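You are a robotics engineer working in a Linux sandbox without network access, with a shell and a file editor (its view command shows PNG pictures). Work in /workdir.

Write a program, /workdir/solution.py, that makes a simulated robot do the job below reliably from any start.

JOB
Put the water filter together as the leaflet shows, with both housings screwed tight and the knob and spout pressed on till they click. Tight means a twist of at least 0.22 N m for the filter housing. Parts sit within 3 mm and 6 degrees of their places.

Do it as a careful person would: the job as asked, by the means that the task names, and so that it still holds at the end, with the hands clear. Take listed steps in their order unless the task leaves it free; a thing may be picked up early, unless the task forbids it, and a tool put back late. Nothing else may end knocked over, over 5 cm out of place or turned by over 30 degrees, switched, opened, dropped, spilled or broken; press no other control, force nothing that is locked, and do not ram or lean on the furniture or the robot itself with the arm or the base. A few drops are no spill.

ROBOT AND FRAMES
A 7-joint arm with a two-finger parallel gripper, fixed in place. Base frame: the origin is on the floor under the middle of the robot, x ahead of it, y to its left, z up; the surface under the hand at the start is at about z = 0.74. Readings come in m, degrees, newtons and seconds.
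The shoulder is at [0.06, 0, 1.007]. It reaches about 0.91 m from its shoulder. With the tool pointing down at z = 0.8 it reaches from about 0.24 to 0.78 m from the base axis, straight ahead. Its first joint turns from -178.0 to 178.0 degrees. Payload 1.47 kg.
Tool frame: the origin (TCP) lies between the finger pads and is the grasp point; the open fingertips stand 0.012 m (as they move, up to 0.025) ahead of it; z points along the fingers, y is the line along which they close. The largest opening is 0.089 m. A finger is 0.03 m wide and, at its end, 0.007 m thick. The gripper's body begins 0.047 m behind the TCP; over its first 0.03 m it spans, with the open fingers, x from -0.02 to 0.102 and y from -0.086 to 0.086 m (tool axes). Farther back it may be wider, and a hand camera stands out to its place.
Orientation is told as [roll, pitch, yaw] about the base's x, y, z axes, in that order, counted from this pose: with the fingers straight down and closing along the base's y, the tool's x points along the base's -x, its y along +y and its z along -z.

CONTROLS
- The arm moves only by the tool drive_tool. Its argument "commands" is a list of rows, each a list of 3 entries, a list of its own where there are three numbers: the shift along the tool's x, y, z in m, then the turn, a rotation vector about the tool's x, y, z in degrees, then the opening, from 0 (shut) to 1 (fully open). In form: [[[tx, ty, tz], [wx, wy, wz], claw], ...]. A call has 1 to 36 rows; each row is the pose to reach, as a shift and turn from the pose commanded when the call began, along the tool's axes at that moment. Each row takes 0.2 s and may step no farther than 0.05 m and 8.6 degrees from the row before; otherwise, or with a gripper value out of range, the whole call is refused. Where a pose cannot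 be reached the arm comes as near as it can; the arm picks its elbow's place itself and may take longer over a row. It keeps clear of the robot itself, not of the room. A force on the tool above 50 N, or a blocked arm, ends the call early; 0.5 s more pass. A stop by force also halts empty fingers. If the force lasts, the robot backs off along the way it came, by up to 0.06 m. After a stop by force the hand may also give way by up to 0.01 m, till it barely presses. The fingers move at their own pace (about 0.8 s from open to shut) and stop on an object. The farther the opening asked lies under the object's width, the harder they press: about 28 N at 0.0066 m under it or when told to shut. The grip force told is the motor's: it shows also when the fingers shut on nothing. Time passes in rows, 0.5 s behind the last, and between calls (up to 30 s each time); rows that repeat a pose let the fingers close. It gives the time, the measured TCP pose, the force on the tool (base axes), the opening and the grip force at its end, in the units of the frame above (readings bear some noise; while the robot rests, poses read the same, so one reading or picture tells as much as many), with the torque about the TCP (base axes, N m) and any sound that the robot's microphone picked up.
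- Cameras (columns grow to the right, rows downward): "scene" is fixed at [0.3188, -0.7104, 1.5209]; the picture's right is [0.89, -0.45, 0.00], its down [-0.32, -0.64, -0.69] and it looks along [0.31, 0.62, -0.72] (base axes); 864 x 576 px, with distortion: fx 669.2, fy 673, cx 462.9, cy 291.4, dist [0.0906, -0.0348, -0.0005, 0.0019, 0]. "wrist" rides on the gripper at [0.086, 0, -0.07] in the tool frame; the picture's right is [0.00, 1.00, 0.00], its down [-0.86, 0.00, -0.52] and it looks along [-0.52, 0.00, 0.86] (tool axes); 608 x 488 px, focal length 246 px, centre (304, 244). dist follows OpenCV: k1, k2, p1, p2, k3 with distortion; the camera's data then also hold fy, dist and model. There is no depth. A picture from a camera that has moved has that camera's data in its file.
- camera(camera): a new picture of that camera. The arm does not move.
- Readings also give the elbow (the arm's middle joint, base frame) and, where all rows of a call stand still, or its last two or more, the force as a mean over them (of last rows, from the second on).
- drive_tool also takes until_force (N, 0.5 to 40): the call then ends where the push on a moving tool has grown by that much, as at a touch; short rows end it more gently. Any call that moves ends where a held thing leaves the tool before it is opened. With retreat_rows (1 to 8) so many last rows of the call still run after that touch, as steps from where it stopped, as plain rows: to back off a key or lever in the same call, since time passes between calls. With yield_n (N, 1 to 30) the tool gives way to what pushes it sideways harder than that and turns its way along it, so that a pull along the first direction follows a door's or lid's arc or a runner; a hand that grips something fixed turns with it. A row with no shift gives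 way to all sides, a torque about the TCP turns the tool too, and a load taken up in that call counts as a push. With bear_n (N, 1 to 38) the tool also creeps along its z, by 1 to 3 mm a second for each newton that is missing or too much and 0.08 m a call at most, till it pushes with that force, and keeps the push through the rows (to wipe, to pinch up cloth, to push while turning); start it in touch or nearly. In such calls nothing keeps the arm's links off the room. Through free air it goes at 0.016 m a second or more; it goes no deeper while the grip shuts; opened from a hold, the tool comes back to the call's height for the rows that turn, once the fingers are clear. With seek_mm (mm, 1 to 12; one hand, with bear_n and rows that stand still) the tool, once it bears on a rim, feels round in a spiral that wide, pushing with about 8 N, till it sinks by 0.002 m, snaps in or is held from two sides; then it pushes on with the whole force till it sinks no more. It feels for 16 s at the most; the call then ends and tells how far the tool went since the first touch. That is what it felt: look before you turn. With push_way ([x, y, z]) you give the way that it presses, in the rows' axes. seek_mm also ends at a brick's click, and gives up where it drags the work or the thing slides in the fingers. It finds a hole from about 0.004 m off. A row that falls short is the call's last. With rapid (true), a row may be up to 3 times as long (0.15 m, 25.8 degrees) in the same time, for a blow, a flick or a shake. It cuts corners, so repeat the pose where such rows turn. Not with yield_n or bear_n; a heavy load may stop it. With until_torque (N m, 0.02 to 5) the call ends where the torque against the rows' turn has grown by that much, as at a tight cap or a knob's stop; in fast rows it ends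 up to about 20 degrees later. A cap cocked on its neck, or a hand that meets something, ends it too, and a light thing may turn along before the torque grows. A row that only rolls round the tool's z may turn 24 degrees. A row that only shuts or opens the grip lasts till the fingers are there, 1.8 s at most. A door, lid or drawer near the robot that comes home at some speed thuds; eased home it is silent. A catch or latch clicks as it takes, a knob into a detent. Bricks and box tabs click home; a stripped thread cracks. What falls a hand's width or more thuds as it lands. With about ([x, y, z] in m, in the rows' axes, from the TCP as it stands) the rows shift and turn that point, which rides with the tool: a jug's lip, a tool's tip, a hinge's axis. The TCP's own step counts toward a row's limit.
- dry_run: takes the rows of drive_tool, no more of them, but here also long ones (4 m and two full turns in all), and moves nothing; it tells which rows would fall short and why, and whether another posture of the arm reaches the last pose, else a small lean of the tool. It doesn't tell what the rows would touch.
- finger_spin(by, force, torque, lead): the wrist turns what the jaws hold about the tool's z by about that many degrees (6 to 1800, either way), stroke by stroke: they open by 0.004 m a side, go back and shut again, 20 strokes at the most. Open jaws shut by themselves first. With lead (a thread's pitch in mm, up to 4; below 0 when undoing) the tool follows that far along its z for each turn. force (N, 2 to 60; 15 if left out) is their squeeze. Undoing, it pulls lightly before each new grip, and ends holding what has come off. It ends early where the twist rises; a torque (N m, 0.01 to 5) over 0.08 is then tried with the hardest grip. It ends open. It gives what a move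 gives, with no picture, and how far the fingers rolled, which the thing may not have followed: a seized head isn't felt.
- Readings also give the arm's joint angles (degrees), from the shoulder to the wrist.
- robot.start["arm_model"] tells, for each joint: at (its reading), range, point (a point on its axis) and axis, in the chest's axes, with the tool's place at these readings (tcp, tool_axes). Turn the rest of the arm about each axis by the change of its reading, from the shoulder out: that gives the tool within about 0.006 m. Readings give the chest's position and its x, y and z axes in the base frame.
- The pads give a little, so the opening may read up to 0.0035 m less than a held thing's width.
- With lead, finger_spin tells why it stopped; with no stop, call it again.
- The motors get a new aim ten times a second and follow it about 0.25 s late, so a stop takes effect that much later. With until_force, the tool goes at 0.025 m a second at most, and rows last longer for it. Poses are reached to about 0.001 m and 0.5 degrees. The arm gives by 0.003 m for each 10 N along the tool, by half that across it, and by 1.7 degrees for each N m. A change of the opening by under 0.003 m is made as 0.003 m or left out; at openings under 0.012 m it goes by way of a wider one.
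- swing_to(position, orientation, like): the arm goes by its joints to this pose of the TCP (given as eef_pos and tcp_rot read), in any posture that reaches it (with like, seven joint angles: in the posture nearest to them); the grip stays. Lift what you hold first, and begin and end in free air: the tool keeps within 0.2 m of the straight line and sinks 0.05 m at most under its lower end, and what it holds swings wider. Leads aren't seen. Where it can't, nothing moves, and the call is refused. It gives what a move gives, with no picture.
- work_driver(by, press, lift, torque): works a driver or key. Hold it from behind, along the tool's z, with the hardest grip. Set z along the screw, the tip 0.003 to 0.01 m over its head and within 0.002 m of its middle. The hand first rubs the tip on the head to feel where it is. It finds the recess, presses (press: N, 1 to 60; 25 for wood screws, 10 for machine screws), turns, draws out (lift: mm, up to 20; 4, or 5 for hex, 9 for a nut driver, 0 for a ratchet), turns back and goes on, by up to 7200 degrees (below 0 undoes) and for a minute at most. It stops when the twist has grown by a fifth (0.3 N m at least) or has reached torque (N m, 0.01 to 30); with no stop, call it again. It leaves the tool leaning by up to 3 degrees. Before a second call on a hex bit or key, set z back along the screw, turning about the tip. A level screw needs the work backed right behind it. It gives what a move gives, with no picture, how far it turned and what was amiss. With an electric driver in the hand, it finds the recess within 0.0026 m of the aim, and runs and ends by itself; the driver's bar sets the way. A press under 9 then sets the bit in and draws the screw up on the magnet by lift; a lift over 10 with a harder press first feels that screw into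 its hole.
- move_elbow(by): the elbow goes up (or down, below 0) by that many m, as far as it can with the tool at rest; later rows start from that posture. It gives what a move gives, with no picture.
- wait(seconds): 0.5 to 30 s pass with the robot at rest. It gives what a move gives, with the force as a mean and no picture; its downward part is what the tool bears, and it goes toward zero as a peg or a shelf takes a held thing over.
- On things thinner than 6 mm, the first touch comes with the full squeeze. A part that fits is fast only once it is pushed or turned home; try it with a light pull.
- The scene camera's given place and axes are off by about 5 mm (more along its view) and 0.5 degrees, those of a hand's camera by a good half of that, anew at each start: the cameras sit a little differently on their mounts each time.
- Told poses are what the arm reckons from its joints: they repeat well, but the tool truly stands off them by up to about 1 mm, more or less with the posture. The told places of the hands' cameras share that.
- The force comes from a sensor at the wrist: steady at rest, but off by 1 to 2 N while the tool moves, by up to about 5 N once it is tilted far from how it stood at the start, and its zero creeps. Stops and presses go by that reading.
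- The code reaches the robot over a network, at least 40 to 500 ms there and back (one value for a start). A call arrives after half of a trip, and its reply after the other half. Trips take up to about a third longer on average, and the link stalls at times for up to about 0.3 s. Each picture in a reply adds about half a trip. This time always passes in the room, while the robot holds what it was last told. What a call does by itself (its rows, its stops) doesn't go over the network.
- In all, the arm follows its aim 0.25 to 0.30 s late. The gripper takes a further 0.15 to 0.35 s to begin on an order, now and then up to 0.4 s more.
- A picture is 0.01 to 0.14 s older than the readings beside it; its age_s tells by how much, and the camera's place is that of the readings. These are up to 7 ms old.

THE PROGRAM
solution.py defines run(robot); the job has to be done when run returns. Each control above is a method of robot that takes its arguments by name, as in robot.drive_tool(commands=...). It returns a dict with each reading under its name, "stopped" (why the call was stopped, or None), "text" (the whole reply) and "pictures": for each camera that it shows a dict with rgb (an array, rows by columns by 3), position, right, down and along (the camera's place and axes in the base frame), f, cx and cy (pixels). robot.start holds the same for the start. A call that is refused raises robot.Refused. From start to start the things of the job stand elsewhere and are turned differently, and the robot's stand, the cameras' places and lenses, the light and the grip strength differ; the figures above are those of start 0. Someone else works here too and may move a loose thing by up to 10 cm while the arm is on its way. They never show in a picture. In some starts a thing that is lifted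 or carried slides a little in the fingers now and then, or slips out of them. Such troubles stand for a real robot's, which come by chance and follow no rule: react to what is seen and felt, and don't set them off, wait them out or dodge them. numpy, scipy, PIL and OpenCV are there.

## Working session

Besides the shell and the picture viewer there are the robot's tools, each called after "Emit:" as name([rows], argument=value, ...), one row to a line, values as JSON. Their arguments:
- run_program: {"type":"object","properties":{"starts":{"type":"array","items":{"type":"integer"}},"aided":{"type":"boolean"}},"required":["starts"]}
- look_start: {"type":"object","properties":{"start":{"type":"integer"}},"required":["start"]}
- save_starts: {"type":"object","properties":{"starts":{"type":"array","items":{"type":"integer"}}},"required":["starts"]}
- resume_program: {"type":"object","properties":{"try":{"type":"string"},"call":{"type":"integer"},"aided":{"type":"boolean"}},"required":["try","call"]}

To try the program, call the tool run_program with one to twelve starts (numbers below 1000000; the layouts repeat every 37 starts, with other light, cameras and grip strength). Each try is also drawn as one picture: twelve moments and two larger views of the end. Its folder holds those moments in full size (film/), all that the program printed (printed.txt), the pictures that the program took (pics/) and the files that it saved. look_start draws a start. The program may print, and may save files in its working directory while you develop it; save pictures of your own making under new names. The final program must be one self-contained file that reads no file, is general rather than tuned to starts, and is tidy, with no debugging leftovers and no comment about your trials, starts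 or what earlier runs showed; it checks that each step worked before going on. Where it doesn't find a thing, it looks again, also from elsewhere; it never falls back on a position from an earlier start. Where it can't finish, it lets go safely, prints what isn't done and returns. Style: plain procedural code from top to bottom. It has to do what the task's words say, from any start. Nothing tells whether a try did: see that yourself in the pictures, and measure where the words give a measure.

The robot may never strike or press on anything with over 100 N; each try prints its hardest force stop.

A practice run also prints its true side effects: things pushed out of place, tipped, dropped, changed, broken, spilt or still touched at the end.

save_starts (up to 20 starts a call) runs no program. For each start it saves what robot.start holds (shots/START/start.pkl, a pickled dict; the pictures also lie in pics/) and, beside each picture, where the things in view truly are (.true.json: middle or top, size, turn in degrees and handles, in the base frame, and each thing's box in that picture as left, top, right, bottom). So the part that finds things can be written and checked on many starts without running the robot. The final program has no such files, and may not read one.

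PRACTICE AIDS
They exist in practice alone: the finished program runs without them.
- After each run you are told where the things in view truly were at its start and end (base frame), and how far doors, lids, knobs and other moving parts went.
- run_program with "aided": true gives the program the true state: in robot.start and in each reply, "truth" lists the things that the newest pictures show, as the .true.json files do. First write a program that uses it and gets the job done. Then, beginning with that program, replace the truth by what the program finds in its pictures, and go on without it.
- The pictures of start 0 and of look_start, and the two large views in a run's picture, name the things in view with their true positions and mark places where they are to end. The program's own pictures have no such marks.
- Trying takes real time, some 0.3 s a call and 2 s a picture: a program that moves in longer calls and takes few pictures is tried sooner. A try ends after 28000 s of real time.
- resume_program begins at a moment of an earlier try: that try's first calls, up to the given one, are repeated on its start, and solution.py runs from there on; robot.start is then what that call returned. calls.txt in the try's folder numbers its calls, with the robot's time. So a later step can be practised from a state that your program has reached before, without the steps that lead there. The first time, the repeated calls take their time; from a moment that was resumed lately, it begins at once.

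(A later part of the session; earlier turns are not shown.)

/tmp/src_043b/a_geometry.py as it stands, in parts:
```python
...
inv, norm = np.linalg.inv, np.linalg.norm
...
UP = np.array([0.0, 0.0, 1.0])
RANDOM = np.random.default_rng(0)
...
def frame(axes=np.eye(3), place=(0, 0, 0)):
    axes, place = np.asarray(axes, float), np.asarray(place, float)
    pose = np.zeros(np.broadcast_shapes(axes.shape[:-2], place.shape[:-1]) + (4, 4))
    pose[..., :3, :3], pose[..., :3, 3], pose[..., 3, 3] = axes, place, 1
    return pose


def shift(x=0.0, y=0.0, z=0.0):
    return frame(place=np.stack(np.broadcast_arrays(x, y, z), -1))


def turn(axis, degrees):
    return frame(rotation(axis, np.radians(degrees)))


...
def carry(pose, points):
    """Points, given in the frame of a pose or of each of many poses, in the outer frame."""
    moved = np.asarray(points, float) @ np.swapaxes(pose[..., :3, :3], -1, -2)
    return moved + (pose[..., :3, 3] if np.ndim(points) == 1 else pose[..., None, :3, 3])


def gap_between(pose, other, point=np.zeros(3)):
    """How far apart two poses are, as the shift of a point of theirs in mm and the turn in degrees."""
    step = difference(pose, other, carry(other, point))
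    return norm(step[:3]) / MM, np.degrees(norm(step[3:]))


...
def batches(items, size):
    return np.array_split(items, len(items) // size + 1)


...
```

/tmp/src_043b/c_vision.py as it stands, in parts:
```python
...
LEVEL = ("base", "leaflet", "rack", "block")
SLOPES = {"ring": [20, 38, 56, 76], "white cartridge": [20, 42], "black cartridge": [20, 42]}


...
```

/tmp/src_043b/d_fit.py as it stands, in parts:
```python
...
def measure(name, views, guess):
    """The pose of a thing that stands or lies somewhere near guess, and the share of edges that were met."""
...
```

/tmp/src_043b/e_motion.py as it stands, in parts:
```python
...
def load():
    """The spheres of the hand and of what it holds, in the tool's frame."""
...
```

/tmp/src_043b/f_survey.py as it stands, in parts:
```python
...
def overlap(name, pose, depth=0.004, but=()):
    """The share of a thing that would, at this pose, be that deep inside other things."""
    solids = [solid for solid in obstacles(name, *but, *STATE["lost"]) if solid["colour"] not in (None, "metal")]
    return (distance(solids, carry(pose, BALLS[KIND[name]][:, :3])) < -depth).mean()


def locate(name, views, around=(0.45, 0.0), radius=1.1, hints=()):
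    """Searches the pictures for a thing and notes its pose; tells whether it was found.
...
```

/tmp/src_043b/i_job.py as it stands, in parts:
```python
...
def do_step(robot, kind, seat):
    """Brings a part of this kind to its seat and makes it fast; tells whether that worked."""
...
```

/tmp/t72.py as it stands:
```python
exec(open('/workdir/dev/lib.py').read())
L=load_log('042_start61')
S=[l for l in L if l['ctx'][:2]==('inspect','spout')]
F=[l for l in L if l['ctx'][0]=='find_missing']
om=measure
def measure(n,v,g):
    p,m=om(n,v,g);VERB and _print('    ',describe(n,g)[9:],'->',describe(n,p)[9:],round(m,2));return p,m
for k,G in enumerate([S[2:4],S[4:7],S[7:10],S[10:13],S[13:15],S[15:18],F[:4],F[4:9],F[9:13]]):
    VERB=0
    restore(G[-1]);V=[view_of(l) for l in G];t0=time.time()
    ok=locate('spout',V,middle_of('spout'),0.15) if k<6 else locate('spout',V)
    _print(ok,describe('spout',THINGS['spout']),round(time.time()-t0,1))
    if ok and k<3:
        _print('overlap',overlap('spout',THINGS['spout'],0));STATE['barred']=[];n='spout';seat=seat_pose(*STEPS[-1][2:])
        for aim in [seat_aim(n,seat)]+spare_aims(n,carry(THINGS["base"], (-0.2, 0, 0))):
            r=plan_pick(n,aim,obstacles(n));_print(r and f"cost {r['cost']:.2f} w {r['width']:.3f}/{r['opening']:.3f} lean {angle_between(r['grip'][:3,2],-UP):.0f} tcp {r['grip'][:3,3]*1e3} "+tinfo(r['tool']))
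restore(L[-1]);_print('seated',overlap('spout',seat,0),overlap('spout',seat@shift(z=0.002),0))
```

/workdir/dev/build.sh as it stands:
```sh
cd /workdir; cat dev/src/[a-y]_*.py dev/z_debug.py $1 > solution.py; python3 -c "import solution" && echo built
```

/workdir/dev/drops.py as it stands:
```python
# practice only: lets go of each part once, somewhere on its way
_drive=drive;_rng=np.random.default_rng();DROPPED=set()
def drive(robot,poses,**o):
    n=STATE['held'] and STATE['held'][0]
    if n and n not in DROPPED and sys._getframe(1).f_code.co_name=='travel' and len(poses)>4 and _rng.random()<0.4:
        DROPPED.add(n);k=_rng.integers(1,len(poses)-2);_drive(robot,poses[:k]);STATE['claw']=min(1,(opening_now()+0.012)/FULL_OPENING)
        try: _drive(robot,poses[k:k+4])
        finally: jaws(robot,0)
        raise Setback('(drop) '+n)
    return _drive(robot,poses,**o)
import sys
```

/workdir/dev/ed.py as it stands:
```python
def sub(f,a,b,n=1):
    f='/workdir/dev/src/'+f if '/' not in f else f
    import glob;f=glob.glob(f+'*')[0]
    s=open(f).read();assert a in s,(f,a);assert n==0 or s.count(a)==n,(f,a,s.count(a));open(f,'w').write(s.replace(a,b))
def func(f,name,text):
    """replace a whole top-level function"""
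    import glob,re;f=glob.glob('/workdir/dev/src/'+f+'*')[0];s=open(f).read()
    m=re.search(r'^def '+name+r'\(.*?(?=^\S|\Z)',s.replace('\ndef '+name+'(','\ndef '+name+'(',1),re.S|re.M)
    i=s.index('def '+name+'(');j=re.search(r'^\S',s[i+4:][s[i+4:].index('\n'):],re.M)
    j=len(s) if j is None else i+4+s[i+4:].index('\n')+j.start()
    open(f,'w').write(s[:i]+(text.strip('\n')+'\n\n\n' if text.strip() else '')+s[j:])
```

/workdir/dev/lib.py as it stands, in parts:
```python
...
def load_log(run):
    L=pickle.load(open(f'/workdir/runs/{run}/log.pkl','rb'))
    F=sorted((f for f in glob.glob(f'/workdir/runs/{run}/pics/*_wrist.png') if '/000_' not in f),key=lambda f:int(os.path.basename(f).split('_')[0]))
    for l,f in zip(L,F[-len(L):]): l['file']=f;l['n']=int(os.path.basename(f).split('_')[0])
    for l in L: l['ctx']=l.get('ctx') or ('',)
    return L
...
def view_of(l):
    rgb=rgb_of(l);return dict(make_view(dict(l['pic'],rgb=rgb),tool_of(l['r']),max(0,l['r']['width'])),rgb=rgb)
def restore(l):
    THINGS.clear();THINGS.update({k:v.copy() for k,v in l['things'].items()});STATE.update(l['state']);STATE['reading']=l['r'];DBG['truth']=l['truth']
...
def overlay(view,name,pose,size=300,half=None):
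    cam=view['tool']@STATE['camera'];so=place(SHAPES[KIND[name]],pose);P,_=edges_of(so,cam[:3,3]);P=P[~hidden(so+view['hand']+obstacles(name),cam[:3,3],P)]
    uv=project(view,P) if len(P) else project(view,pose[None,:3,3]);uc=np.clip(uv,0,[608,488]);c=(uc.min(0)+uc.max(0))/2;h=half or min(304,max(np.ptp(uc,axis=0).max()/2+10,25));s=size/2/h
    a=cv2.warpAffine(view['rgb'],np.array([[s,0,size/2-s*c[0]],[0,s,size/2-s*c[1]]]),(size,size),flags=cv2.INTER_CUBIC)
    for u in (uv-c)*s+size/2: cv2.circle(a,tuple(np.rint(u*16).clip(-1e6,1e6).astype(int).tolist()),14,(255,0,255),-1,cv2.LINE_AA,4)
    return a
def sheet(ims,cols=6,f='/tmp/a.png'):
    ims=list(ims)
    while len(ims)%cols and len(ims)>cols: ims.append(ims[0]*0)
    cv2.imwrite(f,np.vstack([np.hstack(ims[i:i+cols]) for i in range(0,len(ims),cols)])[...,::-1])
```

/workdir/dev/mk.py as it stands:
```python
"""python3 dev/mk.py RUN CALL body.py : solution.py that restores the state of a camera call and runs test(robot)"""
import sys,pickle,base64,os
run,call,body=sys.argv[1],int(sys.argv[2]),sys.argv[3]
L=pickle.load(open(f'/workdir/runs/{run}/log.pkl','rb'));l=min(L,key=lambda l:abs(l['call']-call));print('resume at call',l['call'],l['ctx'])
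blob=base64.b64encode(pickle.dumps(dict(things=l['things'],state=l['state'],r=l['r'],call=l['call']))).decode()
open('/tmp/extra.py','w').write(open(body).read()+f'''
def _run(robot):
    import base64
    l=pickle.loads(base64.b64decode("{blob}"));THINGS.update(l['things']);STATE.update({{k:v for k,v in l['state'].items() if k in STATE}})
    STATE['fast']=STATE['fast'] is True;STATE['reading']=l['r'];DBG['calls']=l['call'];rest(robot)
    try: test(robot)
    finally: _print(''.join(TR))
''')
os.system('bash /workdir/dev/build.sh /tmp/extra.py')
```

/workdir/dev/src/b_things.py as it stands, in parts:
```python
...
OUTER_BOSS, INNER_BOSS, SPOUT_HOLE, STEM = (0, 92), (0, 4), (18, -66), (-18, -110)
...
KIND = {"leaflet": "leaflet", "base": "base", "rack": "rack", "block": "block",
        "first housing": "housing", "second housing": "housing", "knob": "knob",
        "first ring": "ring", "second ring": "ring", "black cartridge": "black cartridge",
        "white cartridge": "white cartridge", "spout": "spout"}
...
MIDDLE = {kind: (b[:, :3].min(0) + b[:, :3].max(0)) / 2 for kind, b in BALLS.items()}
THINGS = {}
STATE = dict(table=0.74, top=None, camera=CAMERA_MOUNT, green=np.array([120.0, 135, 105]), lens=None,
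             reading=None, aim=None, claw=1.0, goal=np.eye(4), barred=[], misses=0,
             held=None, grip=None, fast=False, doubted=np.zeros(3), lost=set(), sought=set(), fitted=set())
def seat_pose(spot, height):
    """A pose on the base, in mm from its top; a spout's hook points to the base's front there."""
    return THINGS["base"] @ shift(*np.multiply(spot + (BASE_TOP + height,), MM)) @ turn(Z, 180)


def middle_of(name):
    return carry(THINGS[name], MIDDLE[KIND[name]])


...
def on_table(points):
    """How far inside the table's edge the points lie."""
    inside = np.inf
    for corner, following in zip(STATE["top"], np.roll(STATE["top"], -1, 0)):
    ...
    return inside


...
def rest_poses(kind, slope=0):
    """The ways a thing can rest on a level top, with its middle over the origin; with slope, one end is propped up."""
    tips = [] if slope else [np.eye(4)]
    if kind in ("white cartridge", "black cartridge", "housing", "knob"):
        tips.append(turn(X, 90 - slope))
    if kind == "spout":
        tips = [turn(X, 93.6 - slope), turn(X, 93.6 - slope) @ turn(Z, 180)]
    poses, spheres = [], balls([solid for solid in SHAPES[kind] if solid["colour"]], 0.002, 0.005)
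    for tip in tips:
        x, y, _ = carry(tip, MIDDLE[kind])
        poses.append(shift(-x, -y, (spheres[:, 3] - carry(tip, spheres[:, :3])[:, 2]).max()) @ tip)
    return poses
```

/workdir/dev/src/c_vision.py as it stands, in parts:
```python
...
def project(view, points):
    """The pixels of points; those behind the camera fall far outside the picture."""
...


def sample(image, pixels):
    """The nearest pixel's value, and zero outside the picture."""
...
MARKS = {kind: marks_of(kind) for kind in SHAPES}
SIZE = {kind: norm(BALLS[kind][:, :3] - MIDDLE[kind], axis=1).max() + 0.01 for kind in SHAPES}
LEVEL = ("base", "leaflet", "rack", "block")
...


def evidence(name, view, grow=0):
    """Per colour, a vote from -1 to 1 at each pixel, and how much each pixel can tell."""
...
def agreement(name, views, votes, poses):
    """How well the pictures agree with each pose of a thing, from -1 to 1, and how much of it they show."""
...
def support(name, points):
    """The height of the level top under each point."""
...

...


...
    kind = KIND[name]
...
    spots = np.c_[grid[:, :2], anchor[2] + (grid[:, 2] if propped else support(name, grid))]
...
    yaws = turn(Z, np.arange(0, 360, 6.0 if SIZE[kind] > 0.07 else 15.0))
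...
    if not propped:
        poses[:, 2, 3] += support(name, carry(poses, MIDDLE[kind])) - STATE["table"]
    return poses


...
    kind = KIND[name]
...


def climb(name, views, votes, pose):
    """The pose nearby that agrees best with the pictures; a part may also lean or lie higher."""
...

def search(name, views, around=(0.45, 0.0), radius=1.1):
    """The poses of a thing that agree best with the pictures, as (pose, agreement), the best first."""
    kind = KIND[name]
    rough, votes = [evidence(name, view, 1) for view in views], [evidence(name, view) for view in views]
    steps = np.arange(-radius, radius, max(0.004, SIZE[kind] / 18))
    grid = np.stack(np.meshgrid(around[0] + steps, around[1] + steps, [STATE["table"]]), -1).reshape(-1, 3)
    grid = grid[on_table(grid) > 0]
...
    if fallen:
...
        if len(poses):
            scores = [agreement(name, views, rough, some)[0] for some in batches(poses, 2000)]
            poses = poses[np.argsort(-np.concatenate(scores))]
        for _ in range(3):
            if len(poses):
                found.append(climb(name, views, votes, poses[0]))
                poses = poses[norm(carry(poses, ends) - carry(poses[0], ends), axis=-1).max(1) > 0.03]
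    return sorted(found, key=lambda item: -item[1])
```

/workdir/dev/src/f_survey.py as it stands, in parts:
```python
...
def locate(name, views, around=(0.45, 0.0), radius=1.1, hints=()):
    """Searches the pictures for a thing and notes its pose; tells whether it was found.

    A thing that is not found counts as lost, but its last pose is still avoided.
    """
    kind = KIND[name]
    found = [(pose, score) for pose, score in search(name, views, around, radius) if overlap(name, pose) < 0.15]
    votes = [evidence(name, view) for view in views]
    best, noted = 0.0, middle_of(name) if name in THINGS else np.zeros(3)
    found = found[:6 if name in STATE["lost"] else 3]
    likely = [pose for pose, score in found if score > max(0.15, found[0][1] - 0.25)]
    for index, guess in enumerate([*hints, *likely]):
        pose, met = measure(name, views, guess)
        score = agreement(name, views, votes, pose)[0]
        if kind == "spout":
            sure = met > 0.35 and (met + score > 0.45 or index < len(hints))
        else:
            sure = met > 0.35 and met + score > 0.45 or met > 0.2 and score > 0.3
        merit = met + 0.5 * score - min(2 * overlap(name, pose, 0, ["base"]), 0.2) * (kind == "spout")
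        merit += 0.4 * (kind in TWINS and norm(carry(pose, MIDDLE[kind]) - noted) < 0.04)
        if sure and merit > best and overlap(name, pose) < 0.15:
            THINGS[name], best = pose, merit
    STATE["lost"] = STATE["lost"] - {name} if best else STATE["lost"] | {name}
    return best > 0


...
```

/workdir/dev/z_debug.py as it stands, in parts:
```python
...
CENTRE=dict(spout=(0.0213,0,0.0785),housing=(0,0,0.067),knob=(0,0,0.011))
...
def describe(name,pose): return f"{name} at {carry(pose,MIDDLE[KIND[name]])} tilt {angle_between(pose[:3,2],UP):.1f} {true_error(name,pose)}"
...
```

View /tmp/a.png

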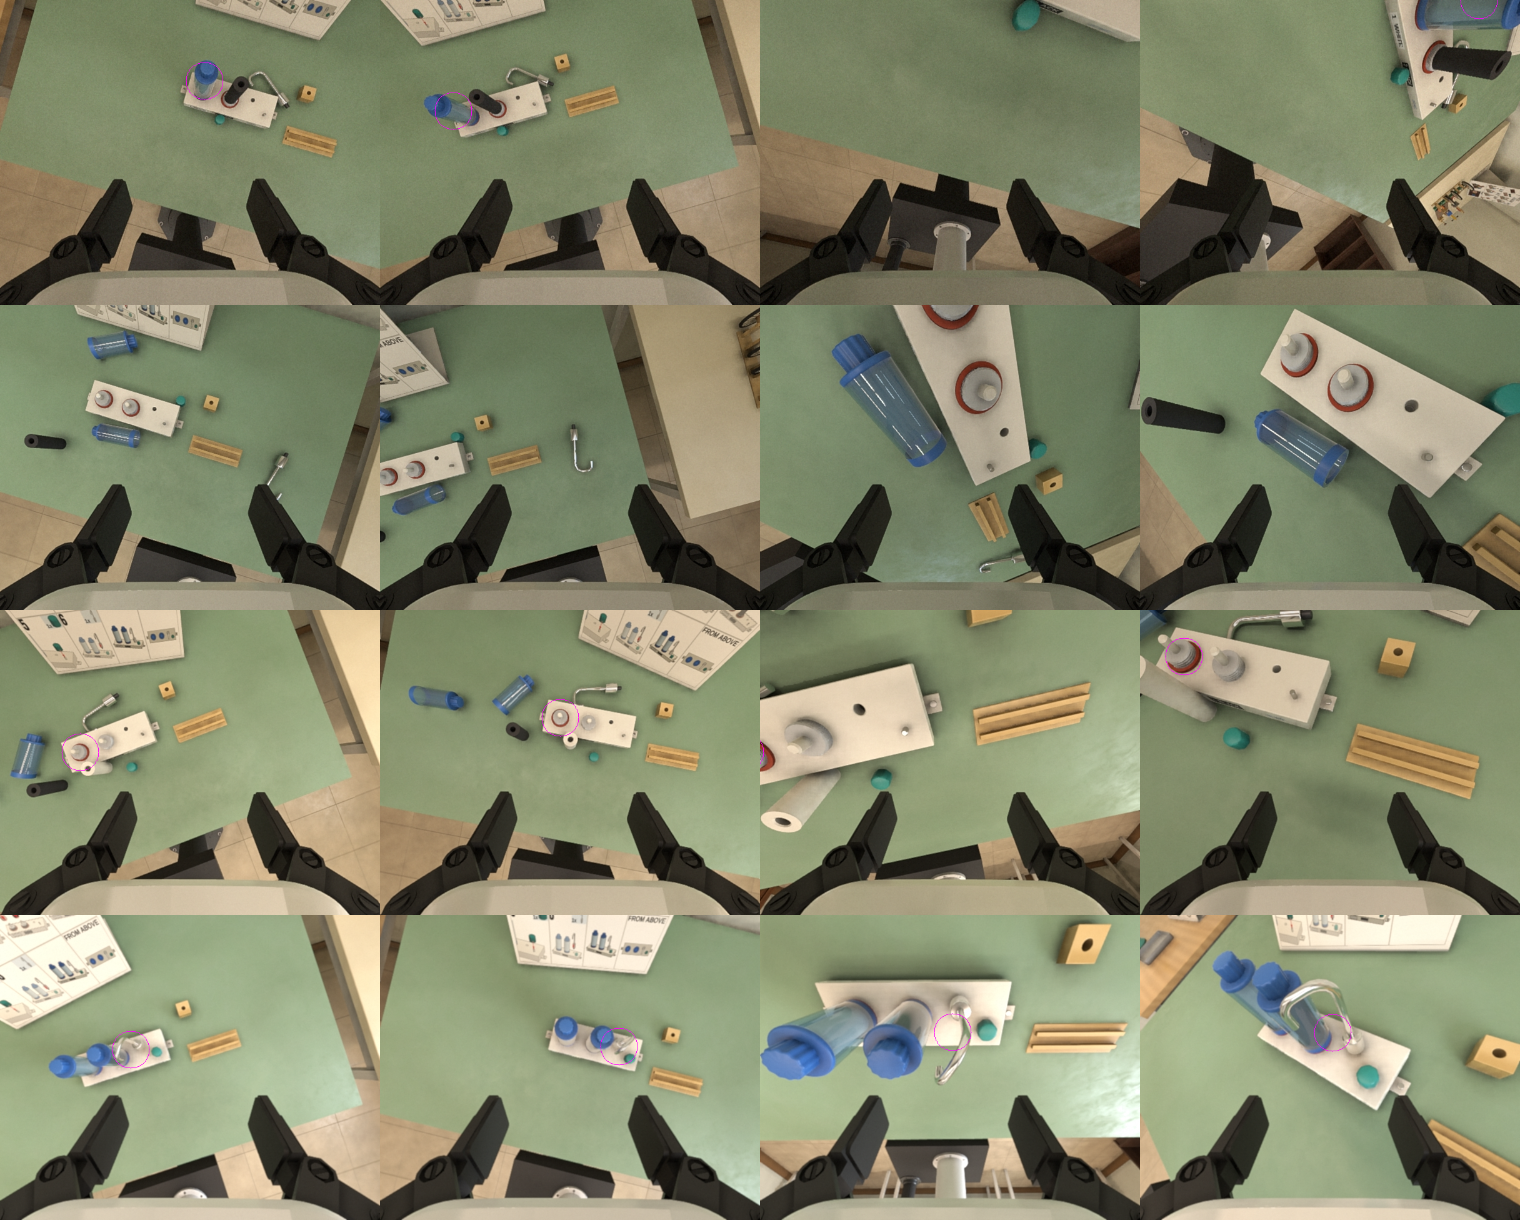

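```bash
cd /workdir; cat > /tmp/e3.py <<'E'
exec(open('/workdir/dev/ed.py').read())
sub('b_','''    tips = [turn(X, slope)] if kind == "ring" or not slope else []
''','''    tips = [] if slope else [np.eye(4)]
''')
sub('c_','''SLOPES = {"ring": [20, 38, 56, 76], "white cartridge": [20, 42], "black cartridge": [20, 42]}
''','''ANCHOR = dict(MIDDLE, spout=(0, 0, 0.033), ring=(0.025, 0, 0.002), leaflet=(0.015, 0, 0.026))
''')
func('c_','guesses','''def main_colour(name, views, votes, spots):
    """The sum of the pictures' votes for a thing's main colour at each spot."""
    colour = MARKS[KIND[name]][0][0]
    return sum(sample(vote[colour], project(view, spots))[:, 0] for view, vote in zip(views, votes))


def resting_guesses(name, views, votes, grid, rest, propped):
    """Poses of a resting thing, spread over the points of a grid on the table where its main colour shows."""
    kind = KIND[name]
    anchor = carry(rest, ANCHOR[kind])
    spots = np.c_[grid[:, :2], anchor[2] + (grid[:, 2] if propped else support(name, grid))]
    grid = grid[main_colour(name, views, votes, spots) > 0.2]
    yaws = turn(Z, np.arange(0, 360, 6.0 if SIZE[kind] > 0.07 else 15.0))
    spot, yaw = np.divmod(RANDOM.permutation(len(grid) * len(yaws))[:30000], len(yaws))
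    poses = frame(place=grid[spot]) @ yaws[yaw] @ shift(*-anchor[:2]) @ rest
    if not propped:
        poses[:, 2, 3] += support(name, carry(poses, MIDDLE[kind])) - STATE["table"]
    return poses


def tumbled_guesses(name, views, votes, grid):
    """Poses of a fallen part, turned in any way and at any height over the grid where its main colour shows."""
    kind = KIND[name]
    spots = (grid[:, None] + np.arange(0.002, 0.1, 0.0045)[:, None] * UP).reshape(-1, 3)
    weights = np.maximum(main_colour(name, views, votes, spots), 0).astype(float) ** 4 + 1e-12
    spots = RANDOM.choice(spots, 30000, p=weights / weights.sum())
    axes = Rotation.from_quat(RANDOM.normal(size=(len(spots), 4))).as_matrix()
    poses = frame(axes, spots - axes @ ANCHOR[kind])
    return poses[carry(poses, MIDDLE[kind] * [[1, 1, 0], [1, 1, 2]])[..., 2].min(1) > STATE["table"]]
''')
func('c_','search','''def search(name, views, around=(0.45, 0.0), radius=1.1):
    """The poses of a thing that agree best with the pictures, as (pose, agreement), the best first."""
    kind = KIND[name]
    rough, votes = [evidence(name, view, 1) for view in views], [evidence(name, view) for view in views]
    steps = np.arange(-radius, radius, max(0.004, SIZE[kind] / 18))
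    grid = np.stack(np.meshgrid(around[0] + steps, around[1] + steps, [STATE["table"]]), -1).reshape(-1, 3)
    grid = grid[on_table(grid) > 0]
    fallen = name in STATE["lost"] and kind not in LEVEL and len(grid) > 0
    guesses = [resting_guesses(name, views, rough, grid, rest, slope != 0)
               for slope in ((0, 21, -17) if fallen else (0,)) for rest in rest_poses(kind, slope)]
    if fallen:
        guesses.append(tumbled_guesses(name, views, rough, grid))
    found, ends = [], np.array([MIDDLE[kind], MIDDLE[kind] + (0, 0.1 * (kind == "base"), 0.05)])
    for poses in guesses:
        if len(poses):
            scores = [agreement(name, views, rough, some)[0] for some in batches(poses, 2000)]
            poses = poses[np.argsort(-np.concatenate(scores))]
        for _ in range(3):
            if len(poses):
                found.append(climb(name, views, votes, poses[0]))
                poses = poses[norm(carry(poses, ends) - carry(poses[0], ends), axis=-1).max(1) > 0.03]
    return sorted(found, key=lambda item: -item[1])
''')
E
grep -c tumbled dev/src/c_vision.py; python3 /tmp/e3.py; awk 'length>120{print FILENAME": "FNR}' dev/src/*.py; cat > /tmp/t86.py <<'E'
exec(open('/workdir/dev/lib.py').read())
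D=pickle.load(open('/tmp/lost.pkl','rb'))
def err(n,T):
    k=KIND[n].split()[0];m=carry(THINGS[n],CENTRE.get(k,MIDDLE[KIND[n]]))
    if not T: return f'{m.round(3)}'
    t=min(T,key=lambda t:norm(t['centre']-m));return round(norm(t['centre']-m)*1e3)
W=0
for run,n,A,B,T in D[int(sys.argv[1])::2]:
    row=[]
    for G,far in ((A,1),(B,0)):
        restore(G[0]);V=[view_of(l) for l in G]
        for rep in range(2):
            restore(G[0]);STATE['lost']=set(STATE['lost'])|{n};t0=time.time()
            ok=locate(n,V) if far else locate(n,V,middle_of(n),0.15)
            row.append(err(n,T) if ok else '-');W=max(W,time.time()-t0)
    if any(not isinstance(r,int) or r>4 for r in row): _print(run,n,row,[t['tilt'] for t in T][:2],flush=True)
import resource;_print('max s',W,'MB',resource.getrusage(0).ru_maxrss/1e3)
E
(python3 /tmp/t86.py 0 > /tmp/o0.txt 2>&1 &  python3 /tmp/t86.py 1 > /tmp/o1.txt 2>&1; wait); cat /tmp/o0.txt /tmp/o1.txt | cut -c1-200
```

```text
0
031_start25 second housing [3, 3, 5, 1] [90, 0]
036_start10 first housing ['-', '-', '-', '-'] [90, 0]
036_start29 second ring [6, 6, 1, 1] [180, 0]
037_start66 spout ['-', 68, '-', '-'] [0, 0]
043_start103 second ring ['[ 0.58  -0.107  0.758]', '[ 0.58  -0.107  0.758]', '[ 0.58  -0.108  0.758]', '[ 0.58  -0.108  0.758]'] []
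max s 9.06695032119751 MB 352.62
036_start18 white cartridge [3102, 3104, '-', '-'] [90, 90]
036_start34 second ring ['-', '-', 1, 1] [0, 0]
036_start36 first ring ['-', '-', '-', '-'] [0, 90]
042_start61 spout ['-', '-', 39, 30] [72, 72]
043_start100 second housing ['[0.684 0.333 0.768]', '[0.684 0.333 0.768]', '[0.683 0.332 0.768]', '[0.683 0.332 0.768]'] []
043_start106 white cartridge ['[0.592 0.092 0.829]', '[0.592 0.091 0.816]', '[0.594 0.104 0.83 ]', '[0.603 0.108 0.837]'] []
max s 8.889588832855225 MB 356.052
```

```bash
cd /workdir; grep -n -B6 -A4 "find_missing" runs/043_start106/trace.txt | cut -c1-170; python3 /tmp/t72.py 2>&1 | cut -c1-150; sed 's/^om=measure/om=measure;tumbled_guesses=lambda *a:[]/' /tmp/t72.py > /tmp/t72b.py; python3 /tmp/t72b.py 2>&1 | grep -E "^(True|False)" | cut -c1-150
```

```text
False spout at [ 0.6001 -0.0512  0.7983] tilt 30.9 err [-28.5 -31.5  33.7] true tilt 72 yaw -64.0 1.8
True spout at [ 0.6316 -0.0222  0.7729] tilt 71.9 err [ 1.2 -0.   6.1] true tilt 72 yaw -64.0 2.8
overlap 0.0
cost 2.07 w 0.028/0.044 lean 70 tcp [ 4.3122 16.0933 50.0641] tilt 20 yz 0.35 xz -0.01 spare 0.151
cost 0.31 w 0.028/0.044 lean 70 tcp [ 0.     16.661  43.3974] tilt 7 yz -0.11 xz 0.03 spare 0.123
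False spout at [ 0.6001 -0.0512  0.7983] tilt 30.9 err [-28.5 -31.5  33.7] true tilt 72 yaw -64.0 2.6
False spout at [ 0.6001 -0.0512  0.7983] tilt 30.9 err [-28.5 -31.5  33.7] true tilt 72 yaw -64.0 2.7
True spout at [ 0.6316 -0.0224  0.774 ] tilt 71.5 err [ 1.1 -0.2  6.9] true tilt 72 yaw -64.0 1.7
False spout at [ 0.6001 -0.0512  0.7983] tilt 30.9 err [-28.5 -31.5  33.7] true tilt 72 yaw -64.0 2.6
False spout at [ 0.6001 -0.0512  0.7983] tilt 30.9 err [-28.5 -31.5  33.7] true tilt 72 yaw -64.0 2.8
False spout at [ 0.6001 -0.0512  0.7983] tilt 30.9 err [-28.5 -31.5  33.7] true tilt 72 yaw -64.0 4.0
False spout at [ 0.6001 -0.0512  0.7983] tilt 30.9 err [-28.5 -31.5  33.7] true tilt 72 yaw -64.0 3.8
seated 0.07692307692307693 0.07692307692307693
False spout at [ 0.6001 -0.0512  0.7983] tilt 30.9 err [-28.5 -31.5  33.7] true tilt 72 yaw -64.0 1.7
True spout at [ 0.6315 -0.0222  0.7727] tilt 71.9 err [ 1.1 -0.   6. ] true tilt 72 yaw -64.0 2.5
True spout at [ 0.6309 -0.0211  0.7696] tilt 71.6 err [0.7 0.9 3.4] true tilt 72 yaw -64.0 2.5
True spout at [ 0.6313 -0.0223  0.7712] tilt 72.0 err [ 1.  -0.2  4.5] true tilt 72 yaw -64.0 2.5
True spout at [ 0.6315 -0.0222  0.7732] tilt 71.6 err [ 1.  -0.   6.3] true tilt 72 yaw -64.0 1.5
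True spout at [0.6515 0.0252 0.7752] tilt 72.1 err [17.7 39.1  8.6] true tilt 72 yaw -64.0 2.2
False spout at [ 0.6001 -0.0512  0.7983] tilt 30.9 err [-28.5 -31.5  33.7] true tilt 72 yaw -64.0 2.1
False spout at [ 0.6001 -0.0512  0.7983] tilt 30.9 err [-28.5 -31.5  33.7] true tilt 72 yaw -64.0 2.6
False spout at [ 0.6001 -0.0512  0.7983] tilt 30.9 err [-28.5 -31.5  33.7] true tilt 72 yaw -64.0 2.6
```

```bash
cd /workdir; cat > /tmp/t87.py <<'E'
exec(open('/workdir/dev/lib.py').read())
L=load_log('042_start61');tumbled_guesses=lambda *a:[]
S=[l for l in L if l['ctx'][:2]==('inspect','spout')]
F=[l for l in L if l['ctx'][0]=='find_missing']
G=S[7:10];restore(G[-1]);V=[view_of(l) for l in G];locate('spout',V,middle_of('spout'),0.15);P=THINGS['spout'];_print(describe('spout',P))
ims=[];ims2=[]
for k,G in enumerate([S[2:4],S[4:7],S[7:10],S[10:13],S[13:15],S[15:18],F[:4],F[4:9],F[9:13]]):
    restore(G[-1]);V=[view_of(l) for l in G];n='spout';votes=[evidence(n,v) for v in V]
    p,m=measure(n,V,P);fo=search(n,V,middle_of(n),0.15)
    _print(k,'true pose: score',np.round(agreement(n,V,votes,P),2),'met',round(m,2),'moved',np.round(gap_between(p,P),1),'| cands',[(round(float(s),2),round(gap_between(q,P,MIDDLE[n])[0]),round(gap_between(q,P)[1]),round(float(overlap(n,q)),2)) for q,s in fo[:7]])
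    if k in(0,5,6):
        for v,vo in list(zip(V,votes))[:2]:
            ims.append(overlay(v,n,P,260));w=dict(v,rgb=np.uint8(127+127*np.float32(vo['metal'][...,0]))[...,None].repeat(3,2));ims2.append(overlay(w,n,P,260))
sheet(ims+ims2,6)
E
python3 /tmp/t87.py; grep -n -A3 "white cartridge" runs/043_start106/trace.txt | cut -c1-170 | head -30
```

```text
spout at [ 0.631  -0.0212  0.7695] tilt 71.4 err [0.7 0.8 3.4] true tilt 72 yaw -64.0
0 true pose: score [0.26 0.89] met 0.66 moved [1.2 1.2] | cands [(0.47, 54, 83, 0.15), (0.4, 96, 171, 0.0), (0.39, 94, 151, 0.0), (0.38, 102, 177, 0.0), (0.37, 92, 148, 0.0), (0.33, 7, 15, 0.0), (0.33, 94, 176, 0.0)]
1 true pose: score [0.23 1.39] met 0.66 moved [0.3 1.4] | cands [(0.54, 59, 91, 0.19), (0.43, 102, 176, 0.0), (0.41, 99, 160, 0.0), (0.41, 96, 150, 0.0), (0.4, 96, 151, 0.0), (0.37, 59, 167, 0.69), (0.35, 50, 165, 0.12)]
2 true pose: score [0.24 1.35] met 0.62 moved [0.3 5.2] | cands [(0.5, 57, 91, 0.15), (0.4, 98, 167, 0.0), (0.39, 96, 149, 0.0), (0.39, 98, 180, 0.0), (0.37, 93, 151, 0.0), (0.32, 94, 177, 0.0), (0.32, 7, 14, 0.0)]
3 true pose: score [0.3  1.35] met 0.66 moved [0.8 0.7] | cands [(0.58, 74, 175, 0.27), (0.55, 49, 86, 0.15), (0.5, 59, 73, 0.0), (0.44, 91, 118, 0.0), (0.43, 99, 161, 0.0), (0.43, 97, 177, 0.0), (0.43, 93, 152, 0.0)]
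4 true pose: score [0.27 0.9 ] met 0.66 moved [1.  1.4] | cands [(0.46, 51, 79, 0.19), (0.43, 97, 174, 0.0), (0.39, 94, 149, 0.0), (0.38, 7, 15, 0.0), (0.38, 96, 177, 0.0), (0.35, 48, 166, 0.08), (0.34, 101, 162, 0.0)]
5 true pose: score [0.23 1.35] met 0.62 moved [1.3 3.7] | cands [(0.58, 54, 91, 0.35), (0.44, 95, 176, 0.0), (0.44, 94, 152, 0.0), (0.42, 94, 149, 0.0), (0.42, 93, 156, 0.0), (0.4, 6, 14, 0.0), (0.37, 57, 166, 0.69)]
6 true pose: score [0.12 1.47] met 0.61 moved [2.8 0.6] | cands [(0.67, 58, 79, 0.0), (0.66, 63, 65, 0.08), (0.66, 52, 91, 0.23), (0.35, 100, 164, 0.0), (0.34, 96, 148, 0.0), (0.33, 98, 150, 0.0), (0.29, 49, 105, 0.12)]
7 true pose: score [0.17 1.94] met 0.64 moved [2.9 0.3] | cands [(0.68, 62, 63, 0.0), (0.62, 57, 79, 0.0), (0.59, 45, 90, 0.23), (0.36, 54, 100, 0.15), (0.33, 91, 175, 0.0), (0.31, 79, 130, 0.0), (0.31, 93, 170, 0.0)]
8 true pose: score [0.18 1.34] met 0.63 moved [4.1 1. ] | cands [(0.63, 55, 62, 0.0), (0.58, 50, 92, 0.19), (0.57, 61, 74, 0.0), (0.42, 58, 99, 0.15), (0.42, 96, 169, 0.0), (0.4, 95, 149, 0.0), (0.38, 94, 152, 0.0)]
28:[137] inspect 2s white cartridge at [0.7476 0.0522 0.7884] tilt 0.0 
29-[137] plan first housing seat=False 1s cost 1.51 w 0.056/0.072 lean 40 tcp [ 9.3667  0.     68.1628] tilt 50 yz 0.00 xz 0.77 spare 0.214
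30-[137] plan second housing seat=False 1s cost 2.54 w 0.056/0.072 lean 70 tcp [16.7713  0.     53.5267] tilt 22 yz 0.17 xz -0.34 spare 0.047
31-[137] plan spout seat=False 2s cost 0.74 w 0.028/0.044 lean 90 tcp [ 0.     17.7303 24.    ] tilt 5 yz -0.07 xz 0.06 spare 0.031
32:[137] plan white cartridge seat=True 2s cost 0.03 w 0.038/0.054 lean 10 tcp [ 1.3964  0.     69.9191] tilt 10 yz 0.00 xz 0.17 spare 0.075
33-[146] picked met 0.82 w 0.0372 dz 0.3
34-[148] hold met 0.65/0.65 w 0.0372 d [-0.2 -0.  -0.3 -0.   0.  -0. ]  
35-[148] place seat=True 0s tilt 10 yz -0.00 xz 0.17 spare 0.220
--
39:[178] inspect 4s white cartridge at [0.5912 0.0915 0.8305] tilt 0.1 
40-[178]   is_at True [ 0.7 -0.5  0.1] 
41:[178] ===== white cartridge True t=343
42-[190] inspect 1s black cartridge at [0.4334 0.0972 0.7884] tilt 0.0 
43-[190] plan first housing seat=False 1s cost 1.55 w 0.056/0.072 lean 40 tcp [ 9.3667  0.     68.1628] tilt 51 yz 0.00 xz 0.78 spare 0.213
44-[190] plan second housing seat=False 1s cost 2.54 w 0.056/0.072 lean 70 tcp [16.7713  0.     53.5267] tilt 22 yz 0.17 xz -0.34 spare 0.047
```

View /tmp/a.png

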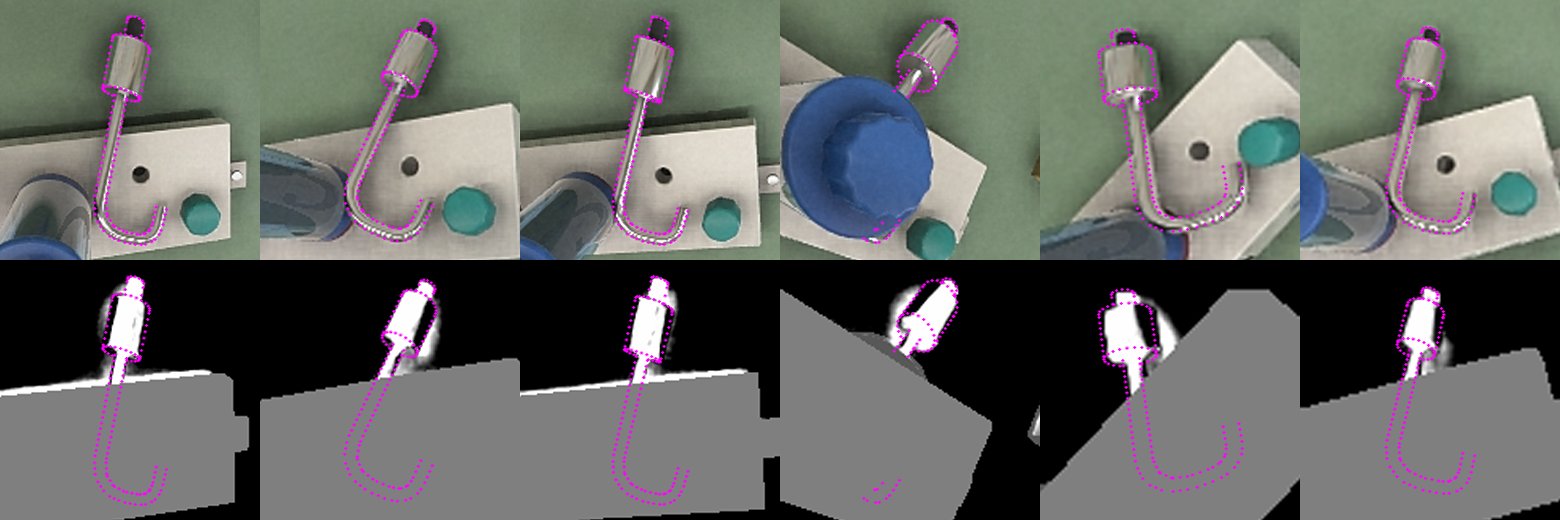

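```bash
cd /workdir; cat > /tmp/e4.py <<'E'
exec(open('/workdir/dev/ed.py').read())
sub('f_','''    found = found[:6 if name in STATE["lost"] else 3]
    likely = [pose for pose, score in found if score > max(0.15, found[0][1] - 0.25)]
''','''    if name not in STATE["lost"]:
        found = [(pose, score) for pose, score in found[:3] if score > found[0][1] - 0.25]
    likely = [pose for pose, score in found if score > 0.15]
''')
E
python3 /tmp/e4.py; (python3 /tmp/t72.py 2>&1 | grep -E "^(True|False)" | cut -c1-150 > /tmp/o0.txt & python3 /tmp/t72b.py 2>&1 | grep -E "^(True|False)" | cut -c1-150 > /tmp/o1.txt; wait); cat /tmp/o0.txt; echo; cat /tmp/o1.txt
```

```text
True spout at [ 0.6314 -0.0206  0.7694] tilt 72.5 err [1.1 1.5 2.8] true tilt 72 yaw -64.0 3.1
True spout at [ 0.6316 -0.0222  0.7729] tilt 71.9 err [ 1.2 -0.   6.1] true tilt 72 yaw -64.0 4.2
True spout at [ 0.631  -0.0212  0.7697] tilt 71.4 err [0.7 0.9 3.5] true tilt 72 yaw -64.0 4.9
True spout at [ 0.6314 -0.0225  0.7716] tilt 72.0 err [ 1.  -0.3  4.9] true tilt 72 yaw -64.0 4.3
True spout at [ 0.6316 -0.0224  0.774 ] tilt 71.5 err [ 1.1 -0.2  6.9] true tilt 72 yaw -64.0 2.8
True spout at [ 0.6312 -0.0215  0.772 ] tilt 72.7 err [0.8 0.6 5.3] true tilt 72 yaw -64.0 4.3
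True spout at [ 0.6314 -0.0221  0.7689] tilt 72.6 err [1.1 0.  2.2] true tilt 72 yaw -64.0 6.1
True spout at [ 0.6305 -0.0216  0.7692] tilt 72.0 err [0.2 0.5 2.6] true tilt 72 yaw -64.0 7.5
True spout at [ 0.6311 -0.0217  0.7676] tilt 72.7 err [0.8 0.4 1. ] true tilt 72 yaw -64.0 5.2

True spout at [ 0.6314 -0.0206  0.7694] tilt 72.5 err [1.1 1.5 2.8] true tilt 72 yaw -64.0 2.4
True spout at [ 0.6315 -0.0222  0.7727] tilt 71.9 err [ 1.1 -0.   6. ] true tilt 72 yaw -64.0 3.3
True spout at [ 0.6309 -0.0211  0.7696] tilt 71.6 err [0.7 0.9 3.4] true tilt 72 yaw -64.0 3.8
True spout at [ 0.6313 -0.0223  0.7712] tilt 72.0 err [ 1.  -0.2  4.5] true tilt 72 yaw -64.0 3.7
True spout at [ 0.6315 -0.0222  0.7732] tilt 71.6 err [ 1.  -0.   6.3] true tilt 72 yaw -64.0 2.2
True spout at [ 0.6312 -0.0216  0.7722] tilt 72.6 err [0.8 0.5 5.5] true tilt 72 yaw -64.0 3.1
True spout at [ 0.6313 -0.0221  0.7689] tilt 72.6 err [1.  0.  2.2] true tilt 72 yaw -64.0 4.3
True spout at [ 0.6303 -0.0222  0.7695] tilt 72.1 err [ 0.  -0.1  2.9] true tilt 72 yaw -64.0 6.2
True spout at [ 0.6311 -0.0217  0.7678] tilt 72.9 err [0.8 0.4 1.2] true tilt 72 yaw -64.0 3.9
```

```bash
cd /workdir; (python3 /tmp/t86.py 0 > /tmp/o0.txt 2>&1 &  python3 /tmp/t86.py 1 > /tmp/o1.txt 2>&1; wait); cat /tmp/o0.txt /tmp/o1.txt | cut -c1-200; cat > /tmp/b1.py <<'E'
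def test(robot):
    _print(do_step(robot,'ring',seat_pose(OUTER_BOSS,0)))
E
python3 dev/mk.py 043_start103 76 /tmp/b1.py
```

```text
031_start25 second housing [3, 3, 5, 1] [90, 0]
036_start10 first housing ['-', '-', '-', '-'] [90, 0]
036_start29 second ring [6, 6, 1, 1] [180, 0]
037_start66 spout ['-', 68, '-', '-'] [0, 0]
043_start103 second ring ['[ 0.58  -0.107  0.758]', '[ 0.58  -0.107  0.758]', '[ 0.58  -0.108  0.758]', '[ 0.58  -0.108  0.758]'] []
max s 10.771023273468018 MB 349.844
036_start18 white cartridge [3102, 3104, '-', '-'] [90, 90]
036_start34 second ring ['-', '-', 1, 1] [0, 0]
036_start36 first ring ['-', '-', '-', '-'] [0, 90]
042_start61 spout [6, 2, 3, 3] [72, 72]
043_start100 second housing ['[0.684 0.333 0.768]', '[0.684 0.333 0.768]', '[0.683 0.332 0.768]', '[0.683 0.332 0.768]'] []
043_start106 white cartridge ['[0.592 0.092 0.829]', '[0.592 0.091 0.816]', '[0.594 0.104 0.83 ]', '[0.603 0.108 0.837]'] []
max s 10.291951179504395 MB 354.68
built
resume at call 76 ('find_missing', 'second ring')
```

Emit:
resume_program(try="043_start103", call=76, aided=true)

```text
start 103: the program ran to its end; ended at 215 s after 54 calls; force stops 0; side effects: none; picture: runs/044_start103/film.png
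truly, at the start (base frame, m): sealing ring middle [0.541, -0.198, 0.754], turned -87.0 degrees; white filter cartridge middle [0.693, 0.144, 0.787], turned 131.0 degrees; sealing ring middle [0.54, -0.285, 0.754], turned -90.0 degrees; black filter cartridge middle [0.494, 0.126, 0.787], turned 56.0 degrees; filter housing middle [0.494, 0.276, 0.768], turned 133.0 degrees; filter housing middle [0.643, 0.341, 0.768], turned -63.0 degrees; spout middle [0.657, 0.008, 0.75], turned 153.0 degrees; tap knob middle [0.514, -0.066, 0.751], turned -160.0 degrees
truly, at the end (base frame, m): sealing ring middle [0.59, 0.143, 0.77], turned -79.0 degrees; white filter cartridge middle [0.693, 0.144, 0.787], turned 131.0 degrees; sealing ring middle [0.54, -0.285, 0.754], turned -90.0 degrees; black filter cartridge middle [0.494, 0.126, 0.787], turned 56.0 degrees; filter housing middle [0.494, 0.276, 0.768], turned 133.0 degrees; filter housing middle [0.643, 0.341, 0.768], turned -63.0 degrees; spout middle [0.657, 0.008, 0.75], turned 154.0 degrees; tap knob middle [0.514, -0.066, 0.751], turned -160.0 degrees; leaflet middle [0.919, 0.166, 0.873], turned -81.0 degrees
True
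[78] find_missing second ring ['second ring']
[99] inspect 5s second ring at [ 0.579  -0.1076  0.7578] tilt 34.1 err [ 0.   0.4 -0.2] true tilt 35 yaw -58.0
[99] plan second ring seat=True 0s cost 0.53 w 0.011/0.022 lean 0 tcp [ 0.     22.4    27.8465] tilt 34 yz 0.00 xz 0.56 spare 0.158
[111] picked met 0.77 w 0.0109 dz -2.3
[113] hold met 0.57/0.78 w 0.0109 d [-1.5 -0.6  0.7 -2.4  1.  -0. ]  err [ 0.3 -0.5 -0.6] true tilt 36 yaw -58.0
[113] place seat=True 0s tilt 3 yz -0.04 xz -0.02 spare 0.175
[117] hold met 0.80/0.80 w 0.0104 d [ 0.2 -0.2 -0.3 -0.1  0.4 -0. ]  err [-0.5 -0.4 -0.4] true tilt 1 yaw -78.0
[120]     drive_tool stopped in row 25: dF was ask  z=0.8199 F=[-0.4, -0.1, 0.6] w=0.0104
[120] lowered True [ 0.4 -0.6 -2.3] F [-0.4, -0.1, 0.6]
[130] inspect 1s second ring at [0.5896 0.1425 0.7705] tilt 0.0 err [-0.4 -0.5  0.5] true tilt 0 yaw -79.0
[130]   is_at True [ 0.4 -0.   0.1] 
[130] ===== ring True t=215

cpu 8 pics 11
```

```bash
cd /workdir; bash dev/build.sh dev/drops.py; cp -r dev/src /tmp/src_045
```

```text
built
```

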